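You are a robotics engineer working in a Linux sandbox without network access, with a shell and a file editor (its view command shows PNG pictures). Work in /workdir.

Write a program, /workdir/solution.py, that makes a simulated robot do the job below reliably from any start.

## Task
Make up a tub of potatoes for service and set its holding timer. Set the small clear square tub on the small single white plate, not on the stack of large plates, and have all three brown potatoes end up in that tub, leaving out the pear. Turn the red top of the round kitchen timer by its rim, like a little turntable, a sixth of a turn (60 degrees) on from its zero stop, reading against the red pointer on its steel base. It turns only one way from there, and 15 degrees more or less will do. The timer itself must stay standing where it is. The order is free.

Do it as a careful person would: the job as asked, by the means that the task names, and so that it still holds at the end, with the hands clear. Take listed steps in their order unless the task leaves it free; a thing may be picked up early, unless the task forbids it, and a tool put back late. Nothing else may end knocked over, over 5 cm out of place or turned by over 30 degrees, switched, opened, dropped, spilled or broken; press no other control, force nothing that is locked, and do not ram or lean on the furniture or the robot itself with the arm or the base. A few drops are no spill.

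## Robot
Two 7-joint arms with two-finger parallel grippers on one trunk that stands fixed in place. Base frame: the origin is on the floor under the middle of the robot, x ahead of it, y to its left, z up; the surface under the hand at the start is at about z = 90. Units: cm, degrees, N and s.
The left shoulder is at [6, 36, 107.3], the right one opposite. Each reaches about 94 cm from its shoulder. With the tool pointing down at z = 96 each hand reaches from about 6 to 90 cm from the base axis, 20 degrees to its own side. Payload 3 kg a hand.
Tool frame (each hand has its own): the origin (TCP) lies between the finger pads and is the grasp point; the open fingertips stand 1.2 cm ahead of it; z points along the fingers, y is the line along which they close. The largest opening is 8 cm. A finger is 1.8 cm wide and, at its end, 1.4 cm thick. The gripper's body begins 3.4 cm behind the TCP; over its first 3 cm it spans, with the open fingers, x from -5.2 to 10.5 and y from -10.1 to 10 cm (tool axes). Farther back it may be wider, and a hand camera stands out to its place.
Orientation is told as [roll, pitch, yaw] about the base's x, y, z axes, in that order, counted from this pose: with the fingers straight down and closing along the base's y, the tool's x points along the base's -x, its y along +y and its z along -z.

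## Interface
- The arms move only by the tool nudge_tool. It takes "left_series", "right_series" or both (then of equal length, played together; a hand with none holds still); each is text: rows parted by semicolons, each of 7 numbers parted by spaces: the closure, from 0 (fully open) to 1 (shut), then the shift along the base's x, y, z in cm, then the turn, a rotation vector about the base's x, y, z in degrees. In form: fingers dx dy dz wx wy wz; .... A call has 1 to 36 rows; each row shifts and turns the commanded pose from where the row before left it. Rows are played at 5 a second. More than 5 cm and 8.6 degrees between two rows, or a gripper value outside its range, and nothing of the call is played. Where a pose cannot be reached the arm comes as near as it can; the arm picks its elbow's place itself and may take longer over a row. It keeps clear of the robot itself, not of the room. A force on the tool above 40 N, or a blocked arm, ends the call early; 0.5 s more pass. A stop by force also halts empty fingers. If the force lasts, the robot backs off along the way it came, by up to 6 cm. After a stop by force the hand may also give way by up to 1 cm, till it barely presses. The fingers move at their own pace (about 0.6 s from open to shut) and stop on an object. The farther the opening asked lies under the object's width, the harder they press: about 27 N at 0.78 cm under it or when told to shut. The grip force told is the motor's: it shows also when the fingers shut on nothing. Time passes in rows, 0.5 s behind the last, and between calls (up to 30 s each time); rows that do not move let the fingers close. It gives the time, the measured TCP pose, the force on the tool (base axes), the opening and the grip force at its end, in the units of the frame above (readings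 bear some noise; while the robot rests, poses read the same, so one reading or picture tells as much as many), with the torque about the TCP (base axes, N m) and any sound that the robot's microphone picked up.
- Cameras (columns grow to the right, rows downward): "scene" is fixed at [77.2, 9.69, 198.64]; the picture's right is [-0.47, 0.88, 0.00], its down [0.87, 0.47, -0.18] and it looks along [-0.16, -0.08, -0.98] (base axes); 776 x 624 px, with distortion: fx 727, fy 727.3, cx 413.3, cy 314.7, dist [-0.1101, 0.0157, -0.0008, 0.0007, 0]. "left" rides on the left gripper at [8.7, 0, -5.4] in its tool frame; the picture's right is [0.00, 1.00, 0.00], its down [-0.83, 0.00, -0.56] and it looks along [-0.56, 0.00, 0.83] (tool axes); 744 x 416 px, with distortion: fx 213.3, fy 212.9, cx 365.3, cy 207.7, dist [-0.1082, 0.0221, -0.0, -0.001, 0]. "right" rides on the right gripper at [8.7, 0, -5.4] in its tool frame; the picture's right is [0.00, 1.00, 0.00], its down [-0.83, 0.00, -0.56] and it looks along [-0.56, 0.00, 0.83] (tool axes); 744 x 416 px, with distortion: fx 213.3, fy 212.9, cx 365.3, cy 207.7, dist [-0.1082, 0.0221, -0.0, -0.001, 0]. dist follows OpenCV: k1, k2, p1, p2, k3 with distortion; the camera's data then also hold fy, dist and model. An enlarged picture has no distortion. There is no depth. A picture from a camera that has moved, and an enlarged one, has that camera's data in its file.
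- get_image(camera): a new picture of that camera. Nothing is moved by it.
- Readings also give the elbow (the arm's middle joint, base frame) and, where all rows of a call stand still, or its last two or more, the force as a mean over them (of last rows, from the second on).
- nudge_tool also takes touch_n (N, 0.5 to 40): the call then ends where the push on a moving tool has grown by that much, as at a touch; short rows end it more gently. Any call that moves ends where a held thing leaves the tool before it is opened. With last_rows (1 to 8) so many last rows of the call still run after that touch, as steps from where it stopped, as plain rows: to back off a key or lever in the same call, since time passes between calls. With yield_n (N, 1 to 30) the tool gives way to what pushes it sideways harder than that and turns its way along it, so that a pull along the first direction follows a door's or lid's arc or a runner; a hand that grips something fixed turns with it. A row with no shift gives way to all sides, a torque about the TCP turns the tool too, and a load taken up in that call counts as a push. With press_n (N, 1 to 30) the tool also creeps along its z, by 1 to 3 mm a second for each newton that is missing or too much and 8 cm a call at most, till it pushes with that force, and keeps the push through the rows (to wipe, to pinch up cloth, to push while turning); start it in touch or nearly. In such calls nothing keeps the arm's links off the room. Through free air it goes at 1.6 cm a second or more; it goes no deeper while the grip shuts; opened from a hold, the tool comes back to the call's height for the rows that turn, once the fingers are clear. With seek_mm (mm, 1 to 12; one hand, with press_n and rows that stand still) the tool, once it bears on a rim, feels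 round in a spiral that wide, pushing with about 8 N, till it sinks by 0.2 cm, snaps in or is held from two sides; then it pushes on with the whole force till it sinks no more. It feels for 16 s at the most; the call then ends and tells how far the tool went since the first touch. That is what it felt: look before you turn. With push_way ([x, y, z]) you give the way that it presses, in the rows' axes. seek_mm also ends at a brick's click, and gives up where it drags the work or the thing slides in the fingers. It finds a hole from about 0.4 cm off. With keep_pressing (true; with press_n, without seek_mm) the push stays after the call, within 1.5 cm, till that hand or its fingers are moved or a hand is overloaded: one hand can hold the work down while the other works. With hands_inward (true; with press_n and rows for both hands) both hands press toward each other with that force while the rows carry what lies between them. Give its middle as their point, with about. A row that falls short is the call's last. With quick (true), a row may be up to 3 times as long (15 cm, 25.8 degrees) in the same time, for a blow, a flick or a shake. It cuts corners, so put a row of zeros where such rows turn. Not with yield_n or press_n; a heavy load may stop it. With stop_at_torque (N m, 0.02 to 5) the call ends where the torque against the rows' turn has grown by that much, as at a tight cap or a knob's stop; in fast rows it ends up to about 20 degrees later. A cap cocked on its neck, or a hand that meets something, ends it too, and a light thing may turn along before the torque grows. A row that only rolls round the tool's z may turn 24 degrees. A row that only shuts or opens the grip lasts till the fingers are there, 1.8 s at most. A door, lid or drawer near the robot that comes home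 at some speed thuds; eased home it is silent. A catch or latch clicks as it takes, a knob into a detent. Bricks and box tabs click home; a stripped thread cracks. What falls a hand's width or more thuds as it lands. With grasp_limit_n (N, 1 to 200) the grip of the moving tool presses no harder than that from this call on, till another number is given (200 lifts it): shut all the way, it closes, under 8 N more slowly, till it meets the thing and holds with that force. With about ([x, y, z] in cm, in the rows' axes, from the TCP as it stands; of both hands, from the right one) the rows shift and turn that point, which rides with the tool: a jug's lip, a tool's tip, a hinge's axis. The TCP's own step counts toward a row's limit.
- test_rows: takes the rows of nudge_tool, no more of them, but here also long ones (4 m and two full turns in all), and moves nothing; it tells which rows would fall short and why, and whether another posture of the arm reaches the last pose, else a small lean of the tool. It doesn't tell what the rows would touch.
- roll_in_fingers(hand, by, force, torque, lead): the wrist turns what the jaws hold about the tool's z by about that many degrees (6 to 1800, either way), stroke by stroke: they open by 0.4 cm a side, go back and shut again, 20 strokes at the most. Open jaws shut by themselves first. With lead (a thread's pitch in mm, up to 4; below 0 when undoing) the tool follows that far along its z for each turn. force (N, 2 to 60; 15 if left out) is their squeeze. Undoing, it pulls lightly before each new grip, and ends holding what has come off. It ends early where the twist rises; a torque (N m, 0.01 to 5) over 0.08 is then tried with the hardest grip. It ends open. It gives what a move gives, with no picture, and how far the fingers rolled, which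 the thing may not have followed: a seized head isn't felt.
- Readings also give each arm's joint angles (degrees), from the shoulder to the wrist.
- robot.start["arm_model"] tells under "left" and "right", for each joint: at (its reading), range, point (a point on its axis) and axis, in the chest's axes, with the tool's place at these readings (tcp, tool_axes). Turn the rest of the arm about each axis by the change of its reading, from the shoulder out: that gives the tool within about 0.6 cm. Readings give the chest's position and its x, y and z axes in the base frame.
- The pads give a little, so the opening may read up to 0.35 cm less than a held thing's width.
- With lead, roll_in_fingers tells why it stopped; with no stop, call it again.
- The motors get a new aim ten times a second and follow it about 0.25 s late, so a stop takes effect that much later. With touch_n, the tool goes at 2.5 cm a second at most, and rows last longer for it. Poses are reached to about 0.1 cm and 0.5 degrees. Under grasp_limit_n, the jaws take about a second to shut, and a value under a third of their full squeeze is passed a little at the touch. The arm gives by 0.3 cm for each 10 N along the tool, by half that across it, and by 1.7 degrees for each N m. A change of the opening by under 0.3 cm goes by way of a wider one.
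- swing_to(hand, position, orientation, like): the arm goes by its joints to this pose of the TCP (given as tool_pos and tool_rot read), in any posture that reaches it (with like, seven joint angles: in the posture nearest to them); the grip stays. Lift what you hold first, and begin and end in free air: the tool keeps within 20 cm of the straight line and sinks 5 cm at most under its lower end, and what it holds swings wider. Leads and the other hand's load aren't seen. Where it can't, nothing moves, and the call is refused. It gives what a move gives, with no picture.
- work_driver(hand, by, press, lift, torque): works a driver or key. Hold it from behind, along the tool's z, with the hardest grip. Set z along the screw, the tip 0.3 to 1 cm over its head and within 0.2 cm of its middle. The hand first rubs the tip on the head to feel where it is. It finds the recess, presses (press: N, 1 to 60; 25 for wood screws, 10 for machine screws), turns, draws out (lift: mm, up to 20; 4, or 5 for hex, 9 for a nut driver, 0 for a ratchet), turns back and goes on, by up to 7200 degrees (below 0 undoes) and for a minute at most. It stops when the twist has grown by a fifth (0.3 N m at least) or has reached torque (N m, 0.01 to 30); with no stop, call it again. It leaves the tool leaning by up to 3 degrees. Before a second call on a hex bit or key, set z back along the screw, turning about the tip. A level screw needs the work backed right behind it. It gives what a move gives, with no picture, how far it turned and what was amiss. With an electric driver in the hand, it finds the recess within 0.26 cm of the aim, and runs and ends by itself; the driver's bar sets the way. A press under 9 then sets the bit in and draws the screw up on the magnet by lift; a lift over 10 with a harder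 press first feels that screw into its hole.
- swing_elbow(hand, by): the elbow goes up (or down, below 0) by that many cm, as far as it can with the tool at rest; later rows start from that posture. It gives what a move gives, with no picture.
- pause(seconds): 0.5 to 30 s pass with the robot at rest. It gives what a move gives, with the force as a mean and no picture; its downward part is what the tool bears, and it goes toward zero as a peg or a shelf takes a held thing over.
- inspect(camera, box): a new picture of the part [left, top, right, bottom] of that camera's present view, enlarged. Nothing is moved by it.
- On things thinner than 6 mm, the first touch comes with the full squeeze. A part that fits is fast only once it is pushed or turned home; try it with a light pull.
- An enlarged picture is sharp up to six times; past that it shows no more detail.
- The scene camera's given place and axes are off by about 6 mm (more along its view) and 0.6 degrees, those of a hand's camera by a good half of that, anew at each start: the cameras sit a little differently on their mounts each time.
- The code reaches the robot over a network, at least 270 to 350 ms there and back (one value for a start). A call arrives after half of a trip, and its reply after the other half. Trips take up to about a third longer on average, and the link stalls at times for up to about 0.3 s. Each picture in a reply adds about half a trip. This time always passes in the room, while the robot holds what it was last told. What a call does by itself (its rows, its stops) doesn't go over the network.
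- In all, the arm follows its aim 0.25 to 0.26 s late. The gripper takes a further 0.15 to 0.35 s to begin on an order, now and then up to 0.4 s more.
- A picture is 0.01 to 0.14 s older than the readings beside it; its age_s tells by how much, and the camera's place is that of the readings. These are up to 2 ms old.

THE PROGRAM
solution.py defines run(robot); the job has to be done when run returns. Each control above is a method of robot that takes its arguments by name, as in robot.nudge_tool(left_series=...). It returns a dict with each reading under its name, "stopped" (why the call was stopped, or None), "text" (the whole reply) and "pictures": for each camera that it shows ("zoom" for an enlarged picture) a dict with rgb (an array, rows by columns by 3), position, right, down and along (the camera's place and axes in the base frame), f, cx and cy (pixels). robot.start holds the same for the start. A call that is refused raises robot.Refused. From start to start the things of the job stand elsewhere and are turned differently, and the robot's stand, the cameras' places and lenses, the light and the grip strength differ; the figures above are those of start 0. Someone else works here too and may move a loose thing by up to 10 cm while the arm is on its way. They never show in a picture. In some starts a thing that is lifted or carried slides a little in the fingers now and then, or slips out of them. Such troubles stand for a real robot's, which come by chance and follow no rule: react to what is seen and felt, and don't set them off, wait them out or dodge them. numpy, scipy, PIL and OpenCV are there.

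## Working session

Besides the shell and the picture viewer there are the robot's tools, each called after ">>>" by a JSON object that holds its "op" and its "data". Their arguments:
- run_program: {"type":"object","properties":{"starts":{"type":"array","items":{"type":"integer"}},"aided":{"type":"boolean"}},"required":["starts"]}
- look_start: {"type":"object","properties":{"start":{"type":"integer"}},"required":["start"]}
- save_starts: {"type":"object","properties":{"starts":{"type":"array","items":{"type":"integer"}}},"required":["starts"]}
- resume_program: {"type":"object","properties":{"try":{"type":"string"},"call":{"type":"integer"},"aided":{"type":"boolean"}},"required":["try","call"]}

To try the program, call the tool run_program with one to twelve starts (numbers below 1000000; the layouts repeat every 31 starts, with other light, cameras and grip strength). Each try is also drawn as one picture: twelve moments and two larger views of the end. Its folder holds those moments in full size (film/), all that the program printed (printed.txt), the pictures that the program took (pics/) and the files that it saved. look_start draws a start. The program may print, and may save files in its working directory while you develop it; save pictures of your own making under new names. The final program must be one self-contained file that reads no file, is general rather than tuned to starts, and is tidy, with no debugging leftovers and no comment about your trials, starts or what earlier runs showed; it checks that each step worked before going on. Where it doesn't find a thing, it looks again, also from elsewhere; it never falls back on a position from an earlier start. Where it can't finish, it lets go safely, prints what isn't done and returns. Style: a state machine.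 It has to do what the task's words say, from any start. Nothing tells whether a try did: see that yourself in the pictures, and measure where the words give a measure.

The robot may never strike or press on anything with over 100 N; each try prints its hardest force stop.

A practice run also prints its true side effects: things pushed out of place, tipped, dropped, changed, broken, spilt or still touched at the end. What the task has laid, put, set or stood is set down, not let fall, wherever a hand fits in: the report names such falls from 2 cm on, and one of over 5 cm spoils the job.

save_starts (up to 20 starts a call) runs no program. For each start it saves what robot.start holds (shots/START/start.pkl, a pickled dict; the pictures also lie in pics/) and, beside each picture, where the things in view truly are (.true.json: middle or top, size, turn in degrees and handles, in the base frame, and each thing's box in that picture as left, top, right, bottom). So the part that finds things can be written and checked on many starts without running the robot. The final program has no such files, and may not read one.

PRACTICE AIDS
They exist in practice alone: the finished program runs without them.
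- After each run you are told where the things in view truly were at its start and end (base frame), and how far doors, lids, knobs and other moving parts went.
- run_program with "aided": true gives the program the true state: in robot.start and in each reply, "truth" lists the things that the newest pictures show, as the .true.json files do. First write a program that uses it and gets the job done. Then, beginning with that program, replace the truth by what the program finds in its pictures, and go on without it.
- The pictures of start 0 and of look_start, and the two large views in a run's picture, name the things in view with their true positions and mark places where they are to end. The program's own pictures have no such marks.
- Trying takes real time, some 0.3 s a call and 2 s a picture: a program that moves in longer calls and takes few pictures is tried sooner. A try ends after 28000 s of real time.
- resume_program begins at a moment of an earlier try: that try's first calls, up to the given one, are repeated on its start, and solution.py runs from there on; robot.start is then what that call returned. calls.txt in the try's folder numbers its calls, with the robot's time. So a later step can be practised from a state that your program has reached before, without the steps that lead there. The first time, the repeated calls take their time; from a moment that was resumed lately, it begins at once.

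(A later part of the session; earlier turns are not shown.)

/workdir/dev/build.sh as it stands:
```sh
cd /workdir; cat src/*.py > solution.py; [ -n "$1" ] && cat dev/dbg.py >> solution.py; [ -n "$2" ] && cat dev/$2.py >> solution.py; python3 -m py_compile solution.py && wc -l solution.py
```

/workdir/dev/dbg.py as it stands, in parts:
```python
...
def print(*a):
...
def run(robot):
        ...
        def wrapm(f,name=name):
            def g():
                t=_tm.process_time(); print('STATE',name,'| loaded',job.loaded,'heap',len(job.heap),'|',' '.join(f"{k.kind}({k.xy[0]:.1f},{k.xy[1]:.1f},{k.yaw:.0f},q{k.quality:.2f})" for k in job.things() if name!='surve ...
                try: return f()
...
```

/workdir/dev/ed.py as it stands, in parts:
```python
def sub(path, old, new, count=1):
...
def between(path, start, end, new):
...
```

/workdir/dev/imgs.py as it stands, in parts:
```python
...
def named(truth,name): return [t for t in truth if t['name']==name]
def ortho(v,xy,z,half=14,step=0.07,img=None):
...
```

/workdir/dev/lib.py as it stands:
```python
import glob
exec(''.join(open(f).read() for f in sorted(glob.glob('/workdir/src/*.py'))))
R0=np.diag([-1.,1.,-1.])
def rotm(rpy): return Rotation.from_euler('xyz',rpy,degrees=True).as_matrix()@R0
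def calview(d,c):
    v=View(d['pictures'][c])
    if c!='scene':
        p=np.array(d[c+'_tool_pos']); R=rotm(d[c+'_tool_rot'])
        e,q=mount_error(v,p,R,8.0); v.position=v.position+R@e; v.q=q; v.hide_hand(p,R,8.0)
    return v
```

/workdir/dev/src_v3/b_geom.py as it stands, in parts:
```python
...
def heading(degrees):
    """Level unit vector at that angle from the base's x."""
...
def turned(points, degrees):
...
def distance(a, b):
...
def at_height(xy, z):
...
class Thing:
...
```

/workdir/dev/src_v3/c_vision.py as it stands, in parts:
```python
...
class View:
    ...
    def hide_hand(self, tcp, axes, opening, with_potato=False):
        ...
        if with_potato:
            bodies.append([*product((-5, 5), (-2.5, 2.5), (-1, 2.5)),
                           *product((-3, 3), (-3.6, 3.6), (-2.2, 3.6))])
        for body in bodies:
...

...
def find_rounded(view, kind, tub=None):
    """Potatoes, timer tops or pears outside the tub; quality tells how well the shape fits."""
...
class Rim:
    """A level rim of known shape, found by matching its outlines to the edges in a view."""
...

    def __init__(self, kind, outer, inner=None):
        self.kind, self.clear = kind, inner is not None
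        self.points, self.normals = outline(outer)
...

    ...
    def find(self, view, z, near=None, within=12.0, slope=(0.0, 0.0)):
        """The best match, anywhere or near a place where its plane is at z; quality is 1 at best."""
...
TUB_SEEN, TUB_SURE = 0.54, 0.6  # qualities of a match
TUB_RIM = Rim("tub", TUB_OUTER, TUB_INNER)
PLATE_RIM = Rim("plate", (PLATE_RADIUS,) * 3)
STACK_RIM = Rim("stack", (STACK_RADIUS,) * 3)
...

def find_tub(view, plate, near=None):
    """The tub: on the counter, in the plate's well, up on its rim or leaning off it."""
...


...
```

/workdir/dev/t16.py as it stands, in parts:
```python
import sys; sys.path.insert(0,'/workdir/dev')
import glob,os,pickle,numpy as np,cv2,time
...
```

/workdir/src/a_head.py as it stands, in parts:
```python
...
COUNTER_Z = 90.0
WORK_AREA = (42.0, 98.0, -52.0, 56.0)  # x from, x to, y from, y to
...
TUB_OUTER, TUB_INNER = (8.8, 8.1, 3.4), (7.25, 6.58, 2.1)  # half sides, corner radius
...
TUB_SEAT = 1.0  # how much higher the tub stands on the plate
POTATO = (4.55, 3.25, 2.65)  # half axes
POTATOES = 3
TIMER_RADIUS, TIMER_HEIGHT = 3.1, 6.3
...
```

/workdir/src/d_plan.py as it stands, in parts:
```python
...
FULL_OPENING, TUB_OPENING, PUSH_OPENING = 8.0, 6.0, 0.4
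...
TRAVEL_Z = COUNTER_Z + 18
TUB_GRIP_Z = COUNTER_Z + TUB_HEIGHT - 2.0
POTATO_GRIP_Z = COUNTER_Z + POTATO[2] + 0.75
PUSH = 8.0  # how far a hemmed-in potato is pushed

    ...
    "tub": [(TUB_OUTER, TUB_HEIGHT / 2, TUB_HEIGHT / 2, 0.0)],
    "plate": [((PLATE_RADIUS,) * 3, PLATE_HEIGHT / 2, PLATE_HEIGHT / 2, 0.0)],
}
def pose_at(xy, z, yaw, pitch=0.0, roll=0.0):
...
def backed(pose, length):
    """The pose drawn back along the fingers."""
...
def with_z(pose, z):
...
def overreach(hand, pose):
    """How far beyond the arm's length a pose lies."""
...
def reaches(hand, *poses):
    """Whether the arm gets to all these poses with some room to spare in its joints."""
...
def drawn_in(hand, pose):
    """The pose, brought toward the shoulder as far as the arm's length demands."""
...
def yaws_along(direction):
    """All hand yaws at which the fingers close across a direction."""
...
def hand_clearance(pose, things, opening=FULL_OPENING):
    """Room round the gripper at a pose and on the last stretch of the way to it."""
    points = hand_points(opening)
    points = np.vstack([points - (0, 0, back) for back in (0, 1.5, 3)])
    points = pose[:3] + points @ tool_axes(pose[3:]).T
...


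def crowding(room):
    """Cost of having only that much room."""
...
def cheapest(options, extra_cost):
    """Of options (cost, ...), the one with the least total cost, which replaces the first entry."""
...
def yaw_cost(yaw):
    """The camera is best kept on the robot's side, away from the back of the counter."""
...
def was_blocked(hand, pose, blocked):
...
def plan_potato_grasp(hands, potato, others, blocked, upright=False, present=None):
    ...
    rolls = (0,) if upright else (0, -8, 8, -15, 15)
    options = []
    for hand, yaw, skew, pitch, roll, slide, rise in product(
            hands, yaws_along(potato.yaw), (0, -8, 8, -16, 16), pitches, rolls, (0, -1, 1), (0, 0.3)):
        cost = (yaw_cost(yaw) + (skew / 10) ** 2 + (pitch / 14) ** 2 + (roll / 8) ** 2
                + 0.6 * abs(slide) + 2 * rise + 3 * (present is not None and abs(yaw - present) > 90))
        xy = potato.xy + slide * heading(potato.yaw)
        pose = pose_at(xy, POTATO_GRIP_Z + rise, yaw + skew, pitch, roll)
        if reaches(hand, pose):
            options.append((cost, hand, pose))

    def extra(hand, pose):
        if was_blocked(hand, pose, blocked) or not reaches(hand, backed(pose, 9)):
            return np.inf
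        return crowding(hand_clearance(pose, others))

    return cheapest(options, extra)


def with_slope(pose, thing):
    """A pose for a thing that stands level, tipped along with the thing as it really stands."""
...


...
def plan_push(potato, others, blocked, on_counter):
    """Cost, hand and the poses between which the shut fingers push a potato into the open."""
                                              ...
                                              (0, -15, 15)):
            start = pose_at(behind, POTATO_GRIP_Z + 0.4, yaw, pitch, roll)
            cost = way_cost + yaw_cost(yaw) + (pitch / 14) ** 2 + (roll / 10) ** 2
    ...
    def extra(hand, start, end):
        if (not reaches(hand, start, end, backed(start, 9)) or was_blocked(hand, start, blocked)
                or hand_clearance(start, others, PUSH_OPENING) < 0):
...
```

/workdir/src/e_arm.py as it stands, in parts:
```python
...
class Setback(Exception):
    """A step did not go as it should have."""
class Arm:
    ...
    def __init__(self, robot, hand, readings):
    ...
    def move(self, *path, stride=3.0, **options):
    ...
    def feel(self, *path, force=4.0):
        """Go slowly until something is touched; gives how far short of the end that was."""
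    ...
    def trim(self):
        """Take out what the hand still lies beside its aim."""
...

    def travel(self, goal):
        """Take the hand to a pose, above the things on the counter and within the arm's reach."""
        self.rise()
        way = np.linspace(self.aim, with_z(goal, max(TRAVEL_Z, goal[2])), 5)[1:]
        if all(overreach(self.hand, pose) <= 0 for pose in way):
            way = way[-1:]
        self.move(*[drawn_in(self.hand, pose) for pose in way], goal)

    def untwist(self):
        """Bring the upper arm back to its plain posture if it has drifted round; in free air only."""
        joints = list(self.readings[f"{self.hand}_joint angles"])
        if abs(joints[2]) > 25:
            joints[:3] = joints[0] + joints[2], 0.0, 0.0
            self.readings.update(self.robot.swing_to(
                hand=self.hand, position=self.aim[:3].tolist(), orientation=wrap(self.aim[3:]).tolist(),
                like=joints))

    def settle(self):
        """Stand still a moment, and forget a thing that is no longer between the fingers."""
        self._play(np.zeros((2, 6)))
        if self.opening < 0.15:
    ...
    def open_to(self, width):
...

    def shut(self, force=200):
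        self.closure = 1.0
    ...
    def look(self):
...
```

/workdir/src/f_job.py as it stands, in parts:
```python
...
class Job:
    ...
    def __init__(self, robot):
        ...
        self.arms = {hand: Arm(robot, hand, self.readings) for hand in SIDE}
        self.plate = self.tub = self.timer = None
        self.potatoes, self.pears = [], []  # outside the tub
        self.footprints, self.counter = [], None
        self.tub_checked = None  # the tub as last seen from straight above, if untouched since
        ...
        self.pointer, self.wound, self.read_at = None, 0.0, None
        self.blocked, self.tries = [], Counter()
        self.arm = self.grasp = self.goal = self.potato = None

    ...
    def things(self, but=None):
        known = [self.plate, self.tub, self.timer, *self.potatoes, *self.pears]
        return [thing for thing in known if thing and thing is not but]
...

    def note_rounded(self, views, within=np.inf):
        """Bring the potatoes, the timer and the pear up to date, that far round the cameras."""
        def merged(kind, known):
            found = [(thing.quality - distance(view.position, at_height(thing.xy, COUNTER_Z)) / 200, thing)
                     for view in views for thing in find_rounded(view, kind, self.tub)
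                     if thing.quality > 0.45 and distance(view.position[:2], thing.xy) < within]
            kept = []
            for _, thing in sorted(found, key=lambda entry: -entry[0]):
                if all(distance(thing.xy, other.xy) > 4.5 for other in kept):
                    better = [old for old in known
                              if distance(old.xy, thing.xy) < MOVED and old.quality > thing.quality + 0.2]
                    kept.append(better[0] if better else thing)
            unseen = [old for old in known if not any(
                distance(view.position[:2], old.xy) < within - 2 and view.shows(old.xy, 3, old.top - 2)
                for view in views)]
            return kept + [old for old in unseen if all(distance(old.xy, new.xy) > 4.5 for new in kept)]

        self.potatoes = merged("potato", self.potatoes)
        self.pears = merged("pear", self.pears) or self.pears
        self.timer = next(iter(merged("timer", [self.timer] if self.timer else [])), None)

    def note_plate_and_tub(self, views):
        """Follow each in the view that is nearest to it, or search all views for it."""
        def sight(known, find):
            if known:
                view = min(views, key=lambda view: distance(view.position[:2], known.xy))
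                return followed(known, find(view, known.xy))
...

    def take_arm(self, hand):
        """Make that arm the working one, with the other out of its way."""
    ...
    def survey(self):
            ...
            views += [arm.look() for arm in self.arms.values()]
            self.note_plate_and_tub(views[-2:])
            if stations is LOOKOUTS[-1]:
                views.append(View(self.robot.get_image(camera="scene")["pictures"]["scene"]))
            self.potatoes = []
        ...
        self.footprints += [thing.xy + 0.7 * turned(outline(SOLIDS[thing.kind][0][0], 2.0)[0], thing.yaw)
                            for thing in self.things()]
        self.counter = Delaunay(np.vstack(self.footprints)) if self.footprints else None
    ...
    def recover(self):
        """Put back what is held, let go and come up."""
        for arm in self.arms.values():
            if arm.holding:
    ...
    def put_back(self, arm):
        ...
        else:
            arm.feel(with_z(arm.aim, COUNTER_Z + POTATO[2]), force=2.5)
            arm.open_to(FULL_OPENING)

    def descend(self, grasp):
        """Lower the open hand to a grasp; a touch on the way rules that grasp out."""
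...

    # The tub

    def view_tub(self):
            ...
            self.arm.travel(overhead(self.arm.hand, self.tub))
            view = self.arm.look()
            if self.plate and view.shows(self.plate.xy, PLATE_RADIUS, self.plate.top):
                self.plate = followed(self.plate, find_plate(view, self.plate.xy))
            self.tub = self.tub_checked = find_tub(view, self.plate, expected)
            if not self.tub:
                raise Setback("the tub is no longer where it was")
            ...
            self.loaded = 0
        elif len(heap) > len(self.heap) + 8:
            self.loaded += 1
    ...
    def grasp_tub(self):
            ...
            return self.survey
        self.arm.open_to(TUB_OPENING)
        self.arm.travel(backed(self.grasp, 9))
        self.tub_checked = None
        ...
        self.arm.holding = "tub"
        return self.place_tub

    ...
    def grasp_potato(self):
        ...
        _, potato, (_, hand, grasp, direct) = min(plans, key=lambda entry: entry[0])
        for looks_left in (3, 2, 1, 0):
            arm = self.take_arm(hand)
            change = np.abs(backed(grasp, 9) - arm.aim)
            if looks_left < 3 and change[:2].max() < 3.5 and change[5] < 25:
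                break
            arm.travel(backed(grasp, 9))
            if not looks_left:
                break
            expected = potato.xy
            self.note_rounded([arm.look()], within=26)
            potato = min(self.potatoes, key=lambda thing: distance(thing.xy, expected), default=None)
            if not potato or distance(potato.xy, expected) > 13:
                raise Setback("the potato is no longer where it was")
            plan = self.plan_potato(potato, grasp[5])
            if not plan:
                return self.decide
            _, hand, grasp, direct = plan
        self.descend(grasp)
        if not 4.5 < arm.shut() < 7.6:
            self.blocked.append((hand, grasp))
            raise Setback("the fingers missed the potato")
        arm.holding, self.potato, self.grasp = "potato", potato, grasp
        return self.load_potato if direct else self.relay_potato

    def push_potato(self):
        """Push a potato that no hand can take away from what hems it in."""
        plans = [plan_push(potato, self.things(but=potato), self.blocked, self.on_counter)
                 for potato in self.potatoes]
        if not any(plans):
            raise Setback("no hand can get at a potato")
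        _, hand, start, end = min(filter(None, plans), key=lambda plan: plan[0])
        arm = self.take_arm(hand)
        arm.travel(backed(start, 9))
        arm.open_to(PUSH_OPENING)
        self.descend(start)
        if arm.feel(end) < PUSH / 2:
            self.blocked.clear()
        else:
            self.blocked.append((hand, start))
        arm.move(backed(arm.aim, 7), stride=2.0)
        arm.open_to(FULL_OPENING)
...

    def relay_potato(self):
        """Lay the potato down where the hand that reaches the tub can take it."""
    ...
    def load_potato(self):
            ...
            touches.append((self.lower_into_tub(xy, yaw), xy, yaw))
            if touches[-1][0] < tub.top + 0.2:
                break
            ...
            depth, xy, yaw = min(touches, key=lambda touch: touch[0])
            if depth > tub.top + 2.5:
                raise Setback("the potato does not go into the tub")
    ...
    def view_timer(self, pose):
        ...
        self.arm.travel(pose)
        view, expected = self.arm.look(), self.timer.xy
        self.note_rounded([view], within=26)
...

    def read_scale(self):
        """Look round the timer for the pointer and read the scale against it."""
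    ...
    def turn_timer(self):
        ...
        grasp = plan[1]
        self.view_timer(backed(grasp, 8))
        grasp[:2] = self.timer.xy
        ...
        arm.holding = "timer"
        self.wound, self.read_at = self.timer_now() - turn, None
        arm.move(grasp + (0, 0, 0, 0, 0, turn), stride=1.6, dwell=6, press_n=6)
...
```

```bash
cd /workdir; cat > /tmp/e.py <<'E'
import sys; sys.path.insert(0,'/workdir/dev')
from ed import *
sub('a_head.py','POTATO = (4.55','BOWL_OUTER, BOWL_INNER, BOWL_HEIGHT = (16.8, 18.0, 8.0), (14.4, 16.2, 6.5), 15.0\nPOTATO = (4.55')
# vision
sub('c_vision.py','''            bodies.append([*product((-5, 5), (-2.5, 2.5), (-1, 2.5)),
                           *product((-3, 3), (-3.6, 3.6), (-2.2, 3.6))])''','''            bodies.append([*product((-5, 5), (-2.5, 2.5), (-1.6, 2.5)),
                           *product((-3, 3), (-3.6, 3.6), (-2.8, 3.6))])''')
sub('c_vision.py','''    def __init__(self, kind, outer, inner=None):
        self.kind, self.clear = kind, inner is not None''','''    def __init__(self, kind, outer, inner=None, clear=False):
        self.kind, self.clear = kind, clear''')
sub('c_vision.py','''TUB_RIM = Rim("tub", TUB_OUTER, TUB_INNER)
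''','''TUB_RIM = Rim("tub", TUB_OUTER, TUB_INNER, clear=True)
BOWL_RIM = Rim("bowl", BOWL_OUTER, BOWL_INNER)
''')
sub('c_vision.py','''def find_tub(view''','''def find_bowl(views):
    """The tall washing-up bowl at the back of the counter, which the hands have to keep clear of."""
    sights = [BOWL_RIM.find(view, COUNTER_Z + BOWL_HEIGHT - 0.3, np.r_[WORK_AREA[1] + 4, view.position[1]], 16)
              for view in views]
    bowl = max(sights, key=lambda sight: sight.quality)
    return replace(bowl, top=COUNTER_Z + BOWL_HEIGHT) if bowl.quality > 0.25 else None


def find_tub(view''')
# planning
sub('d_plan.py','POTATO_GRIP_Z = COUNTER_Z + POTATO[2] + 0.75\n','POTATO_GRIP_Z = COUNTER_Z + POTATO[2] + 0.15\nAPPROACH = 9.0  # how far before a grasp the hand stops to look\n')
sub('d_plan.py','''    "plate": [(''','''    "bowl": [(BOWL_OUTER, 1.5, 1.5, 0.0), (BOWL_INNER, BOWL_HEIGHT / 2, BOWL_HEIGHT / 2, 0.0)],
    "plate": [(''')
sub('d_plan.py','for back in (0, 1.5, 3)])','for back in (0, 1.5, 3, 6, APPROACH)])')
between('d_plan.py','    options = []\n    for hand, yaw, skew','def with_slope','''    options = []
    for hand, yaw, skew, pitch, roll, slide, rise in product(
            hands, yaws_along(potato.yaw), (0, -8, 8, -16, 16), pitches, rolls, (0, -1, 1), (0, 0.3, 0.6)):
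        cost = (yaw_cost(yaw) + (skew / 10) ** 2 + (pitch / 14) ** 2 + (roll / 8) ** 2 + 0.6 * abs(slide)
                + 5 * rise ** 2 + 3 * (present is not None and abs(yaw - present) > 90))
        xy = potato.xy + slide * heading(potato.yaw)
        options.append((cost, hand, pose_at(xy, POTATO_GRIP_Z + rise, yaw + skew, pitch, roll)))

    def extra(hand, pose):
        if not reaches(hand, pose, backed(pose, APPROACH)) or was_blocked(hand, pose, blocked):
            return np.inf
        return crowding(hand_clearance(pose, others))

    return cheapest(options, extra)


''')
sub('d_plan.py','POTATO_GRIP_Z + 0.4, yaw','POTATO_GRIP_Z + 0.9, yaw')
sub('d_plan.py','backed(start, 9)','backed(start, APPROACH)')
# arm
between('e_arm.py','    def travel(self, goal):','    def untwist','''    def travel(self, goal):
        """Take the hand to a pose, above the things on the counter and within the arm's reach.

        Where the pose lies lower than those things reach, the hand feels its way down to it.
        """
        self.rise()
        way = np.linspace(self.aim, with_z(goal, max(TRAVEL_Z, goal[2])), 5)[1:]
        if all(overreach(self.hand, pose) <= 0 for pose in way):
            way = way[-1:]
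        self.move(*[drawn_in(self.hand, pose) for pose in way])
        if self.feel(goal) > 0.5:
            raise Setback("the hand met something on its way down")

    def descend(self, grasp):
        """Go on along the fingers to a grasp, and draw back if they touch something on the way."""
        if self.feel(backed(grasp, 5.5), grasp) > 0.5:
            self.move(backed(self.aim, 4), stride=1.5)
            raise Setback("the hand met something on its way down")

''')
# job
sub('f_job.py','''        self.plate = self.tub = self.timer = None
        self.potatoes, self.pears = [], []  # outside the tub
''','''        self.plate = self.tub = self.timer = self.pear = self.bowl = None
        self.potatoes = []  # outside the tub
''')
sub('f_job.py','''        self.blocked, self.tries = [], Counter()
''','''        self.attempt, self.blocked = None, []  # hand and pose being tried, and those that failed
        self.tries = Counter()
''')
sub('f_job.py','known = [self.plate, self.tub, self.timer, *self.potatoes, *self.pears]','known = [self.plate, self.tub, self.timer, self.pear, self.bowl, *self.potatoes]')
between('f_job.py','    def note_rounded','    def note_plate_and_tub','''    def note_rounded(self, views, within=np.inf):
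        """Bring the potatoes, the timer and the pear up to date; gives those seen that near a camera.

        What is not seen again stays on record, so that the hands keep clear of its place.
        """
        sighted = []

        def merged(kind, *known):
            found = [(thing.quality - distance(view.position, at_height(thing.xy, COUNTER_Z)) / 200, thing)
                     for view in views for thing in find_rounded(view, kind, self.tub)
                     if thing.quality > 0.45 and distance(view.position[:2], thing.xy) < within]
            kept, known = [], list(filter(None, known))
            for _, thing in sorted(found, key=lambda entry: -entry[0]):
                if all(distance(thing.xy, other.xy) > 4.5 for other in kept):
                    better = [old for old in known
                              if distance(old.xy, thing.xy) < MOVED and old.quality > thing.quality + 0.2]
                    kept.append(better[0] if better else thing)
            sighted.extend(kept)
            return kept + [old for old in known if all(distance(old.xy, new.xy) > 4.5 for new in kept)]

        self.potatoes = merged("potato", *self.potatoes)
        self.pear = next(iter(merged("pear", self.pear)), None)
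        self.timer = next(iter(merged("timer", self.timer)), None)
        return sighted

''')
sub('f_job.py','''            self.note_plate_and_tub(views[-2:])
''','''            self.note_plate_and_tub(views[-2:])
            self.bowl = self.bowl or find_bowl(views[-2:])
''')
sub('f_job.py','''                            for thing in self.things()]''','''                            for thing in self.things(but=self.bowl)]''')
sub('f_job.py','''        """Put back what is held, let go and come up."""
''','''        """Rule out the pose that was being tried, put back what is held, let go and come up."""
        if self.attempt:
            self.blocked.append(self.attempt)
            self.attempt = None
''')
sub('f_job.py','arm.feel(with_z(arm.aim, COUNTER_Z + POTATO[2]), force=2.5)','arm.feel(with_z(arm.aim, POTATO_GRIP_Z - 0.5), force=2.5)')
between('f_job.py','    def descend(self, grasp):','    # The tub','''    def hold(self, kind, narrowest, widest, force=200):
        """Shut the fingers and make sure that they stop on a thing of the right width."""
        if not narrowest < self.arm.shut(force) < widest:
            raise Setback(f"the fingers missed the {kind}")
        self.arm.holding, self.attempt = kind, None

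''')
between('f_job.py','''        self.arm.open_to(TUB_OPENING)
        self.arm.travel(backed(self.grasp, 9))''','        return self.place_tub','''        self.attempt, self.tub_checked = (hand, self.grasp), None
        self.arm.open_to(TUB_OPENING)
        self.arm.travel(backed(self.grasp, APPROACH))
        self.arm.descend(self.grasp)
        self.hold("tub", 0.15, 2.0)
''')
between('f_job.py','        for looks_left in (3, 2, 1, 0):','    def relay_potato','''        for looks_left in (3, 2, 1, 0):
            arm = self.take_arm(hand)
            self.attempt = hand, grasp
            change = np.abs(backed(grasp, APPROACH) - arm.aim)
            if looks_left < 3 and change[:2].max() < 3.5 and change[5] < 25:
                break
            arm.travel(backed(grasp, APPROACH))
            if not looks_left:
                break
            potato = self.see_again(potato, arm.look())
            plan = self.plan_potato(potato, grasp[5])
            if not plan:
                return self.decide
            _, hand, grasp, direct = plan
        arm.descend(grasp)
        self.hold("potato", 4.5, 7.6)
        self.potato, self.grasp = potato, grasp
        return self.load_potato if direct else self.relay_potato

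    def push_potato(self):
        """Push a potato that no hand can take away from what hems it in."""
        plans = [plan_push(potato, self.things(but=potato), self.blocked, self.on_counter)
                 for potato in self.potatoes]
        if not any(plans):
            raise Setback("no hand can get at a potato")
        _, hand, start, end = min(filter(None, plans), key=lambda plan: plan[0])
        arm = self.take_arm(hand)
        self.attempt = hand, start
        arm.open_to(PUSH_OPENING)
        arm.travel(backed(start, APPROACH))
        arm.descend(start)
        jammed = arm.feel(end) > PUSH / 2
        arm.move(backed(arm.aim, APPROACH), stride=2.0)
        if jammed:
            raise Setback("the potato does not give way")
        self.attempt, self.blocked = None, []
        arm.rise()
        arm.open_to(FULL_OPENING)
        return self.survey

''')
sub('f_job.py','''    def take_arm(self, hand):''','''    def see_again(self, thing, view):
        """A potato or the timer as a close view shows it."""
        for seen in self.note_rounded([view], within=26):
            if seen.kind == thing.kind and distance(seen.xy, thing.xy) < MOVED:
                return seen
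        raise Setback(f"the {thing.kind} is not seen where it was")

    def take_arm(self, hand):''')
sub('f_job.py','if touches[-1][0] < tub.top + 0.2:','if touches[-1][0] < tub.top - 0.2:')
sub('f_job.py','if depth > tub.top + 2.5:','if depth > tub.top + 2.0:')
between('f_job.py','        view, expected = self.arm.look(), self.timer.xy','    def read_scale','''        view = self.arm.look()
        self.timer = self.see_again(self.timer, view)
        return view

''')
between('f_job.py','''        self.view_timer(backed(grasp, 8))''','        self.wound, self.read_at = self.timer_now() - turn','''        self.attempt = arm.hand, grasp
        self.view_timer(backed(grasp, 8))
        grasp[:2] = self.timer.xy
        arm.descend(grasp)
        arm.trim()
        self.hold("timer", 2 * TIMER_RADIUS - 0.6, 2 * TIMER_RADIUS + 0.6, force=20)
''')
sub('e_arm.py','def shut(self, force=200):','def shut(self, force):')
E
python3 /tmp/e.py; grep -n "pears\|self.descend" src/*.py; bash dev/lg.sh 014_start3204 190 212 -T | cut -c1-220
```

```text
src/c_vision.py:224:    """Potatoes, timer tops or pears outside the tub; quality tells how well the shape fits."""
[190] image right tub[64.2,-26.5,96.2]y177.0t1 plate[63.9,-26.2,91.0]y-178.0t0 potato[67.0,-24.0,94.7]y-41.0t70 potato[62.1,-27.9,94.2]y-46.0t1 potato[64.0,-26.7,99.1]y130.0t10 dial[56.8,10.4,94.8]y0.4t pear[60.0,37.0,94
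STATE read_scale | loaded 3 heap 111 | plate(64.3,-26.2,0,q0.72) tub(63.9,-26.7,-0,q0.64) timer(56.5,10.5,122,q0.94) pear(59.6,36.7,46,q0.79)
[191] t504.8 r [53.8,-40.01,118.03] [0.4,-0.1,0.0] F[-0.1,0.3,0.1] T[0.02,-0.01,-0.02] w7.98 q0,-15,-5
[192] t508.6 l [55.58,7.64,103.39] [-0.1,-0.1,72.9] F[0.0,-0.6,-0.5] T[-0.01,0.03,-0.01] w7.98 q12,6,19
[193] image left
The timer reads 0.2 degrees.
STATE turn_timer | loaded 3 heap 111 | plate(64.3,-26.2,0,q0.72) tub(63.9,-26.7,-0,q0.64) timer(56.8,10.3,68,q0.97) pear(59.6,36.7,46,q0.79)
[195] t511.6 l [55.64,7.62,108.03] [-0.1,-0.1,72.9] F[0.0,-0.3,0.9] T[-0.03,-0.04,-0.01] w7.98 q12,4,19
[196] t513.4 l [56.77,10.19,103.28] [-0.1,-0.1,69.7] F[1.2,-1.1,0.4] T[-0.03,0.02,0.0] w7.98 q10,6,17
[197] image left
[198] t519.3 l [56.84,10.44,95.22] [-0.1,-0.2,69.7] F[0.6,-1.1,-0.3] T[-0.01,-0.02,0.0] w7.98 q11,12,16 {'touch_n': 4.0}
[199] t520.5 l [56.89,10.32,95.27] [-0.1,-0.1,69.7] F[-0.6,0.6,0.4] T[-0.03,0.02,0.03] w7.98 q11,13,16
[200] t522.5 l [56.87,10.33,95.26] [-0.2,-0.1,69.7] F[-0.2,-0.4,0.4] T[-0.02,0.02,0.02] w6.1 q11,12,16 {'grasp_limit_n': 20}
[201] t528.4 l [56.93,10.32,95.26] [-0.2,-0.2,4.0] F[-1.9,0.3,6.2] T[0.01,0.01,-0.02] w6.1 q5,13,23 {'press_n': 6}
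[202] t530.2 l [56.93,10.33,95.26] [-0.2,-0.2,4.1] F[-1.2,0.0,0.1] T[-0.01,0.0,-0.01] w7.99 q5,13,23
[203] t532.2 l [56.92,10.45,103.03] [-0.2,-0.2,4.1] F[0.7,-0.1,-0.1] T[-0.01,0.01,0.0] w7.99 q4,6,23
STATE read_scale | loaded 3 heap 111 | plate(64.3,-26.2,0,q0.72) tub(63.9,-26.7,-0,q0.64) timer(56.9,10.4,151,q0.97) pear(59.6,36.7,46,q0.79)
[204] t533.7 l [56.88,10.3,107.7] [-0.2,-0.2,4.0] F[0.1,-0.3,0.7] T[0.0,0.02,-0.01] w7.99 q4,4,23
[205] t537.3 l [55.99,7.42,103.15] [-0.3,-0.2,73.0] F[-0.5,-0.3,0.0] T[0.0,-0.01,0.01] w7.99 q9,7,22
[206] image left dial[57.0,10.3,94.8]y64.1t timer[57.0,10.3,91.7]y7.0t0
The timer reads 63.5 degrees.
STATE survey | loaded 3 heap 111 | plate(64.3,-26.2,0,q0.72) tub(63.9,-26.7,-0,q0.64)
[208] t540.2 l [55.94,7.39,107.77] [-0.3,-0.2,73.0] F[-1.0,0.1,0.0] T[0.03,0.0,-0.02] w7.99 q9,5,22
[209] t543.5 l [56.98,22.01,119.86] [-0.3,-0.2,-0.3] F[0.0,0.3,-0.2] T[0.01,-0.02,-0.02] w7.99 q2,-6,12
[210] t545.9 r [56.94,-20.06,119.92] [0.2,0.0,-0.1] F[0.4,0.3,0.2] T[-0.05,-0.05,-0.03] w7.98 q9,-5,8
[211] image left dial[57.0,10.3,94.8]y63.2t
[212] image right dial[57.0,10.3,94.8]y63.1t
All done.
```

```bash
cd /workdir; sed -i 's/len(self.heap) + 8:/len(self.heap) + 5:/' src/f_job.py; sed -i 's/job.things() if name/job.things() if name/' dev/dbg.py; bash dev/build.sh dbg; grep -o "\[[0-9]*\] image.*dial\[[^]]*\]" runs/014_start3204/log.txt | sed 's/image.*dial/dial/' | awk '{if($2!=p)print; p=$2}'
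```

```text
1449 solution.py
[3] dial[57.2,9.0,94.8]
[88] dial[56.8,10.4,94.8]
[206] dial[57.0,10.3,94.8]
```

>>> {"op": "resume_program", "data": {"try": "014_start3205", "call": 108, "aided": true}}

```text
start 3205: the program ran to its end; ended at 3353 s after 1297 calls; force stops 0; side effects: none; picture: runs/015_start3205/film.png
truly, at the start (base frame, cm): clear tub middle [66.0, -2.0, 95.0], turned 180.0 degrees; side plate middle [64.0, -21.0, 91.0], turned 180.0 degrees; potato middle [68.8, 22.6, 92.6], turned -1.0 degrees; potato middle [58.0, 30.0, 92.6], turned 180.0 degrees; potato middle [71.8, 33.3, 92.6], turned -99.0 degrees; dial middle [61.9, 11.3, 94.8], turned to 0.0 degrees (shut 0.0, open 355.0); pear middle [60.0, 42.0, 94.9], turned 180.0 degrees
truly, at the end (base frame, cm): clear tub middle [63.8, -21.6, 96.2], turned -179.0 degrees; side plate middle [64.0, -21.0, 91.0], turned -180.0 degrees; potato middle [61.5, -23.2, 93.9], turned -46.0 degrees; potato middle [62.2, -23.0, 99.3], turned 140.0 degrees; potato middle [70.3, 3.0, 92.4], turned -161.0 degrees; dial middle [61.7, 11.2, 94.8], turned to 55.9 degrees (shut 0.0, open 355.0); pear middle [60.0, 42.0, 94.9], turned 180.0 degrees; kitchen timer middle [61.7, 11.2, 91.7], turned 160.0 degrees; washing up bowl middle [94.0, -14.0, 97.5], turned -90.0 degrees
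truly, parts that move: dial turns from 0 (shut) to 355 (open) degrees: 0 at the start, 0 to 60.3 on the way, 55.9 at the end; left clean ware counter sliding door slides from 0 (shut) to 590 (open) mm: 0 at the start, 0 to 0 on the way, 0 at the end
Setback: the tub is no longer where it was
Setback: the tub is no longer where it was
Setback: the tub is no longer where it was
Setback: the tub is no longer where it was
Setback: the tub is no longer where it was
Setback: the tub is no longer where it was
Setback: the tub is no longer where it was
Setback: the tub is no longer where it was
Setback: the tub is no longer where it was
Setback: the tub is no longer where it was
Setback: the tub is no longer where it was
Setback: the tub is no longer where it was
Setback: the tub is no longer where it was
Setback: the tub is no longer where it was
Setback: the tub is no longer where it was
Setback: the tub is no longer where it was
Setback: the tub is no longer where it was
Setback: the tub is no longer where it was
Setback: the tub is no longer where it was
Setback: the tub is no longer where it was
Setback: the tub is no longer where it was
Setback: the tub is no longer where it was
Setback: the tub is no longer where it was
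Setback: the tub is no longer where it was
Setback: the tub is no longer where it was
Setback: the tub is no longer where it was
Not done: not all potatoes are in the tub
```

```bash
cd /workdir; bash dev/lg.sh 015_start3205 0 95 | grep -v "stops so far" | cut -c1-230
```

```text
STATE begin | loaded 0 heap 0 |
[1] image left tub[63.8,-21.6,96.2]y-179.0t2 plate[64.0,-21.0,91.0]y-180.0t0 potato[61.5,-23.2,93.9]y-46.0t160 potato[62.2,-23.0,99.3]y140.0t4 potato[74.7,7.8,92.5]y147.0t172 dial[61.9,11.3,94.8]y0.0t timer[61.9,11.3,91.7]y167.0t0
[2] image right
STATE survey | loaded 0 heap 0 |
[3] t300.2 l [57.07,22.05,120.02] [-0.1,0.1,-0.2] F[1.0,-0.1,0.0] w7.99 q9,-6,6
[4] t301.2 r [57.05,-19.98,119.99] [-0.1,-0.1,-0.1] F[-0.7,0.5,0.5] w7.98 q10,-5,7
[5] image left
[6] image right
[7] t308.4 r [63.88,-33.91,116.95] [0.0,-0.1,-0.1] F[-0.9,-0.4,0.1] w7.98 q3,3,-1
[8] t310.6 l [65.97,8.03,117.02] [0.0,0.0,-0.3] F[-0.3,0.0,-0.8] w7.99 q16,20,11
[9] image left
[10] image right
[11] t317.2 l [54.02,38.18,117.06] [-0.2,-0.1,-0.3] F[-0.6,-0.1,0.4] w7.99 q1,-15,-3
[12] t320.6 r [63.97,-1.86,116.92] [-0.1,-0.1,-0.1] F[-0.4,-0.2,-0.5] w7.98 q22,22,12
[13] image left
[14] image right
[15] image scene
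STATE grasp_tub | loaded 0 heap 0 | plate(63.8,-21.2,0,q0.93) tub(63.8,-18.6,4,q0.64) timer(61.7,11.2,147,q0.98) pear(59.5,41.8,-161,q0.86) bowl(93.1,-14.3,0,q0.58) potato(74.5,7.7,149,q0.95)
[16] t329.6 r [53.89,-39.89,118.01] [0.0,-0.2,-0.1] F[0.6,0.1,-0.2] w7.98 q2,-15,-6
[17] t334.3 l [61.86,-13.73,110.19] [0.1,0.0,-0.1] F[0.4,0.6,0.1] w7.99 q33,42,17
[18] image left
Setback: the tub is no longer where it was
STATE recover | loaded 0 heap 0 | plate(63.8,-21.2,0,q0.93) timer(61.7,11.2,147,q0.98) pear(59.5,41.8,-161,q0.86) bowl(93.1,-14.3,0,q0.58) potato(74.5,7.7,149,q0.95)
[19] t338.0 l [61.89,-13.68,110.17] [0.0,0.0,-0.1] F[0.5,-0.6,1.2] w7.99 q32,42,17
[20] t339.2 r [53.93,-39.85,117.99] [-0.1,-0.1,-0.1] F[0.7,-0.3,0.2] w7.98 q2,-15,-6
STATE survey | loaded 0 heap 0 | plate(63.8,-21.2,0,q0.93)
[21] t342.8 l [57.06,22.14,120.14] [-0.1,0.0,-0.1] F[-0.4,-0.4,-0.1] w7.99 q7,-6,7
[22] t345.3 r [57.07,-19.79,120.0] [-0.1,-0.1,-0.1] F[-0.6,-0.8,-0.1] w7.98 q10,-5,7
[23] image left pear[60.0,42.0,94.9]y180.0t0
[24] image right
[25] t352.1 r [64.07,-33.85,117.08] [0.0,-0.1,-0.1] F[-0.8,-0.4,0.6] w7.98 q3,3,-1
[26] t354.3 l [65.98,8.07,117.14] [0.1,0.1,-0.1] F[-0.4,0.3,-0.1] w7.99 q15,20,12
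[27] image left
[28] image right
[29] t360.5 l [54.01,38.12,117.15] [-0.1,-0.1,-0.1] F[1.4,0.2,0.1] w7.99 q-1,-15,-2
[30] t363.7 r [63.98,-1.74,116.98] [-0.1,-0.1,-0.1] F[0.1,0.0,-0.1] w7.98 q22,22,12
[31] image left
[32] image right
[33] image scene
STATE grasp_tub | loaded 0 heap 0 | plate(63.8,-21.2,0,q0.93) tub(63.8,-18.4,4,q0.65) timer(61.7,11.2,46,q0.99) pear(59.4,41.8,-160,q0.87) bowl(93.1,-14.3,0,q0.58) potato(74.5,7.7,149,q0.95)
[34] t372.1 r [53.99,-39.87,117.96] [0.0,-0.2,-0.1] F[-0.2,-0.2,-0.4] w7.98 q2,-15,-6
[35] t376.8 l [61.95,-13.35,110.12] [0.1,0.0,-0.1] F[-0.1,-0.2,-0.2] w7.99 q32,42,18
[36] image left
Setback: the tub is no longer where it was
STATE recover | loaded 0 heap 0 | plate(63.8,-21.2,0,q0.93) timer(61.7,11.2,46,q0.99) pear(59.4,41.8,-160,q0.87) bowl(93.1,-14.3,0,q0.58) potato(74.5,7.7,149,q0.95)
STATE survey | loaded 0 heap 0 | plate(63.8,-21.2,0,q0.93)
[37] t383.2 l [56.86,22.11,120.19] [-0.1,0.0,-0.1] F[0.2,-0.6,-0.2] w7.99 q6,-6,8
[38] t385.6 r [56.96,-19.71,120.11] [-0.2,-0.1,-0.1] F[0.2,-0.8,-0.5] w7.98 q10,-5,7
[39] image left pear[60.0,42.0,94.9]y180.0t0
[40] image right
[41] t393.1 r [64.08,-33.88,117.03] [0.0,-0.1,-0.1] F[-1.2,-0.2,0.9] w7.98 q3,3,-1
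[42] t395.5 l [65.88,8.1,117.13] [0.1,0.0,-0.1] F[0.1,-0.5,-1.0] w7.99 q14,20,14
[43] image left
[44] image right
[45] t402.2 l [53.82,38.08,117.11] [-0.1,0.0,-0.1] F[-0.1,0.3,0.3] w7.99 q-2,-15,-1
[46] t405.4 r [64.11,-1.71,117.04] [-0.1,-0.1,-0.1] F[0.0,-0.3,0.5] w7.98 q22,23,12
[47] image left
[48] image right
[49] image scene
STATE grasp_tub | loaded 0 heap 0 | plate(63.8,-21.2,0,q0.93) tub(63.8,-18.4,4,q0.66) timer(61.7,11.2,164,q0.98) pear(59.4,41.8,-160,q0.86) bowl(93.1,-14.3,0,q0.58) potato(74.5,7.7,149,q0.94)
[50] t414.6 r [54.1,-39.66,118.02] [0.0,-0.2,-0.1] F[0.1,-0.5,-0.6] w7.98 q2,-14,-6
[51] t419.2 l [61.73,-13.35,110.25] [0.1,0.0,-0.1] F[0.0,0.4,0.1] w7.99 q31,41,19
[52] image left
Setback: the tub is no longer where it was
STATE recover | loaded 0 heap 0 | plate(63.8,-21.2,0,q0.93) timer(61.7,11.2,164,q0.98) pear(59.4,41.8,-160,q0.86) bowl(93.1,-14.3,0,q0.58) potato(74.5,7.7,149,q0.94)
STATE survey | loaded 0 heap 0 | plate(63.8,-21.2,0,q0.93)
[53] t426.1 l [56.76,22.13,120.17] [-0.1,0.0,-0.1] F[-0.2,-0.3,-0.7] w7.99 q6,-7,9
[54] t428.5 r [57.03,-19.6,120.05] [-0.1,-0.1,-0.1] F[-0.5,-0.2,0.3] w7.98 q10,-5,7
[55] image left pear[60.0,42.0,94.9]y180.0t0
[56] image right
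[57] t435.9 r [64.05,-33.69,117.06] [0.0,-0.1,-0.1] F[-0.1,0.3,0.1] w7.98 q3,3,-1
[58] t438.2 l [65.83,8.14,117.23] [0.1,0.0,-0.1] F[0.1,-0.1,-0.9] w7.99 q14,20,14
[59] image left
[60] image right
[61] t445.0 l [53.84,38.3,117.18] [-0.1,0.0,-0.1] F[-0.9,0.4,-0.2] w7.99 q-2,-15,-0
[62] t448.2 r [64.15,-1.6,117.06] [-0.1,-0.1,-0.1] F[0.3,0.1,-0.3] w7.98 q22,23,12
[63] image left
[64] image right
[65] image scene
STATE grasp_tub | loaded 0 heap 0 | plate(63.8,-21.2,0,q0.93) tub(63.8,-18.4,4,q0.65) timer(61.7,11.2,-168,q0.98) pear(59.4,41.8,-162,q0.86) bowl(93.1,-14.3,0,q0.58) potato(74.5,7.7,149,q0.94)
[66] t457.2 r [54.14,-39.59,118.02] [0.0,-0.2,-0.1] F[0.7,-0.4,0.4] w7.98 q2,-14,-6
[67] t461.9 l [61.76,-13.23,110.31] [0.1,0.0,-0.1] F[0.3,-0.5,-0.1] w7.99 q30,42,21
[68] image left
Setback: the tub is no longer where it was
STATE recover | loaded 0 heap 0 | plate(63.8,-21.2,0,q0.93) timer(61.7,11.2,-168,q0.98) pear(59.4,41.8,-162,q0.86) bowl(93.1,-14.3,0,q0.58) potato(74.5,7.7,149,q0.94)
STATE survey | loaded 0 heap 0 | plate(63.8,-21.2,0,q0.93)
[69] t468.4 l [56.78,22.24,120.13] [-0.1,0.0,-0.1] F[0.4,0.5,0.0] w7.99 q3,-7,12
[70] t470.8 r [57.11,-19.52,120.14] [-0.1,-0.1,-0.1] F[-0.1,0.2,0.3] w7.98 q11,-5,7
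[71] image left pear[60.0,42.0,94.9]y180.0t0
[72] image right
[73] t477.0 r [64.13,-33.6,117.06] [0.0,-0.1,-0.1] F[0.8,0.5,0.0] w7.98 q3,3,-1
[74] t479.2 l [65.81,8.17,117.18] [0.1,0.1,-0.1] F[0.2,-0.6,1.0] w7.99 q12,20,17
[75] image left
[76] image right
[77] t486.2 l [53.73,38.24,117.14] [0.0,-0.1,-0.1] F[-0.1,0.4,0.0] w7.99 q-5,-15,2
[78] t489.5 r [64.21,-1.57,116.93] [-0.1,-0.1,-0.1] F[1.1,-0.5,0.0] w7.98 q22,23,11
[79] image left
[80] image right
[81] image scene
STATE grasp_tub | loaded 0 heap 0 | plate(63.8,-21.2,0,q0.93) tub(63.8,-18.4,4,q0.65) timer(61.7,11.2,51,q0.98) pear(59.4,41.8,-161,q0.85) bowl(93.1,-14.3,0,q0.58) potato(74.5,7.7,150,q0.95)
[82] t499.2 r [54.16,-39.54,117.98] [0.0,-0.2,-0.1] F[-0.2,0.2,-0.5] w7.98 q5,-14,-9
[83] t503.8 l [61.6,-13.44,110.35] [0.0,0.0,-0.1] F[-0.2,0.4,0.7] w7.99 q29,42,23
[84] image left
Setback: the tub is no longer where it was
STATE recover | loaded 0 heap 0 | plate(63.8,-21.2,0,q0.93) timer(61.7,11.2,51,q0.98) pear(59.4,41.8,-161,q0.85) bowl(93.1,-14.3,0,q0.58) potato(74.5,7.7,150,q0.95)
STATE survey | loaded 0 heap 0 | plate(63.8,-21.2,0,q0.93)
[85] t510.6 l [56.69,22.25,120.31] [-0.1,0.0,-0.1] F[-0.1,0.4,-0.3] w7.99 q1,-7,14
[86] t513.0 r [57.15,-19.52,120.03] [-0.1,-0.1,-0.1] F[0.8,0.1,0.3] w7.98 q14,-5,4
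[87] image left pear[60.0,42.0,94.9]y180.0t0
[88] image right
[89] t519.9 r [64.25,-33.57,117.02] [0.0,-0.1,-0.1] F[-0.3,-0.2,0.1] w7.98 q6,4,-4
[90] t522.1 l [65.79,8.19,117.23] [0.1,0.1,-0.1] F[0.6,-0.3,0.3] w7.99 q10,20,19
[91] image left
[92] image right
[93] t529.1 l [53.73,38.22,117.17] [-0.1,-0.1,-0.1] F[0.5,0.2,0.1] w7.99 q-7,-15,4
[94] t532.3 r [64.2,-1.48,117.1] [-0.1,-0.1,-0.1] F[0.5,-0.8,0.0] w7.98 q24,23,9
[95] image left
```

```bash
cd /workdir; cat > dev/t17.py <<'E'
import sys; sys.path.insert(0,'/workdir/dev')
import numpy as np,cv2
import lib,imgs
run=sys.argv[1]; ims=[]; raw=[]
for n in map(int,sys.argv[2:]):
    cam,v,tr=imgs.get(run,n)
    p=imgs.named(tr,'side plate')[0]['centre']; t=imgs.named(tr,'clear tub')[0]
    plate=lib.Thing('plate',np.array(p[:2]),0,91.9); z=t['centre'][2]+4.6
    im,g=imgs.ortho(v,np.array(t['centre'][:2]),z,half=16,step=0.07)
    op,_=imgs.ortho(v,np.array(t['centre'][:2]),z,half=16,step=0.07,img=v.open*255)
    im[op<128]//=2
    s=[lib.TUB_RIM.find(v,zz,plate.xy,5.0) for zz in (99.6,100.6,101.5)]
    print(n,cam,t['centre'],t['yaw'],t['tilt'],[(k.xy.round(1),round(k.yaw),round(k.quality,2)) for k in s])
    f=lib.find_tub(v,plate,np.array(t['centre'][:2])); print('   ',f)
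    for q in (t['centre'][:2]+lib.turned(lib.TUB_RIM.points,t['yaw']))[::4]:
        c=((q-g.origin)/g.step).astype(int); cv2.circle(im,(int(c[1]),int(c[0])),1,(255,0,0),-1)
    ims.append(im)
cv2.imwrite('/workdir/view/a.png',np.hstack(ims)[...,::-1])
E
python3 dev/t17.py 015_start3205 6 10 14 18
```

```text
6 right [63.8, -21.6, 96.2] -179.0 2 [(array([ 65.5, -21.8]), -89, np.float64(0.61)), (array([ 64. , -21.7]), 1, np.float64(0.75)), (array([ 63. , -21.7]), 1, np.float64(0.68))]
    Thing(kind='tub', xy=array([ 63.95 , -21.675]), yaw=np.float64(0.7000000000000028), top=np.float64(101.0), quality=np.float64(0.7496675580305766), slope=(0.0, 0.0))
10 right [63.8, -21.6, 96.2] -179.0 2 [(array([ 64.7, -21. ]), 2, np.float64(0.63)), (array([ 63.6, -21.4]), -1, np.float64(0.74)), (array([ 63.4, -22.6]), 1, np.float64(0.57))]
    Thing(kind='tub', xy=array([ 63.625, -21.45 ]), yaw=np.float64(-0.875), top=np.float64(101.0), quality=np.float64(0.7424818330609314), slope=(0.0, 0.0))
14 right [63.8, -21.6, 96.2] -179.0 2 [(array([ 64.4, -18.6]), 5, np.float64(0.47)), (array([ 63.8, -18.6]), 4, np.float64(0.64)), (array([ 63.4, -18.4]), 1, np.float64(0.57))]
    Thing(kind='tub', xy=array([ 63.75, -18.55]), yaw=np.float64(4.125), top=np.float64(101.0), quality=np.float64(0.6422472373807071), slope=(0.0, 0.0))
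18 left [63.8, -21.6, 96.2] -179.0 2 [(array([ 65.8, -22.3]), -88, np.float64(0.63)), (array([ 63.8, -21.8]), 4, np.float64(0.45)), (array([ 59.4, -21. ]), -1, np.float64(0.41))]
    None
```

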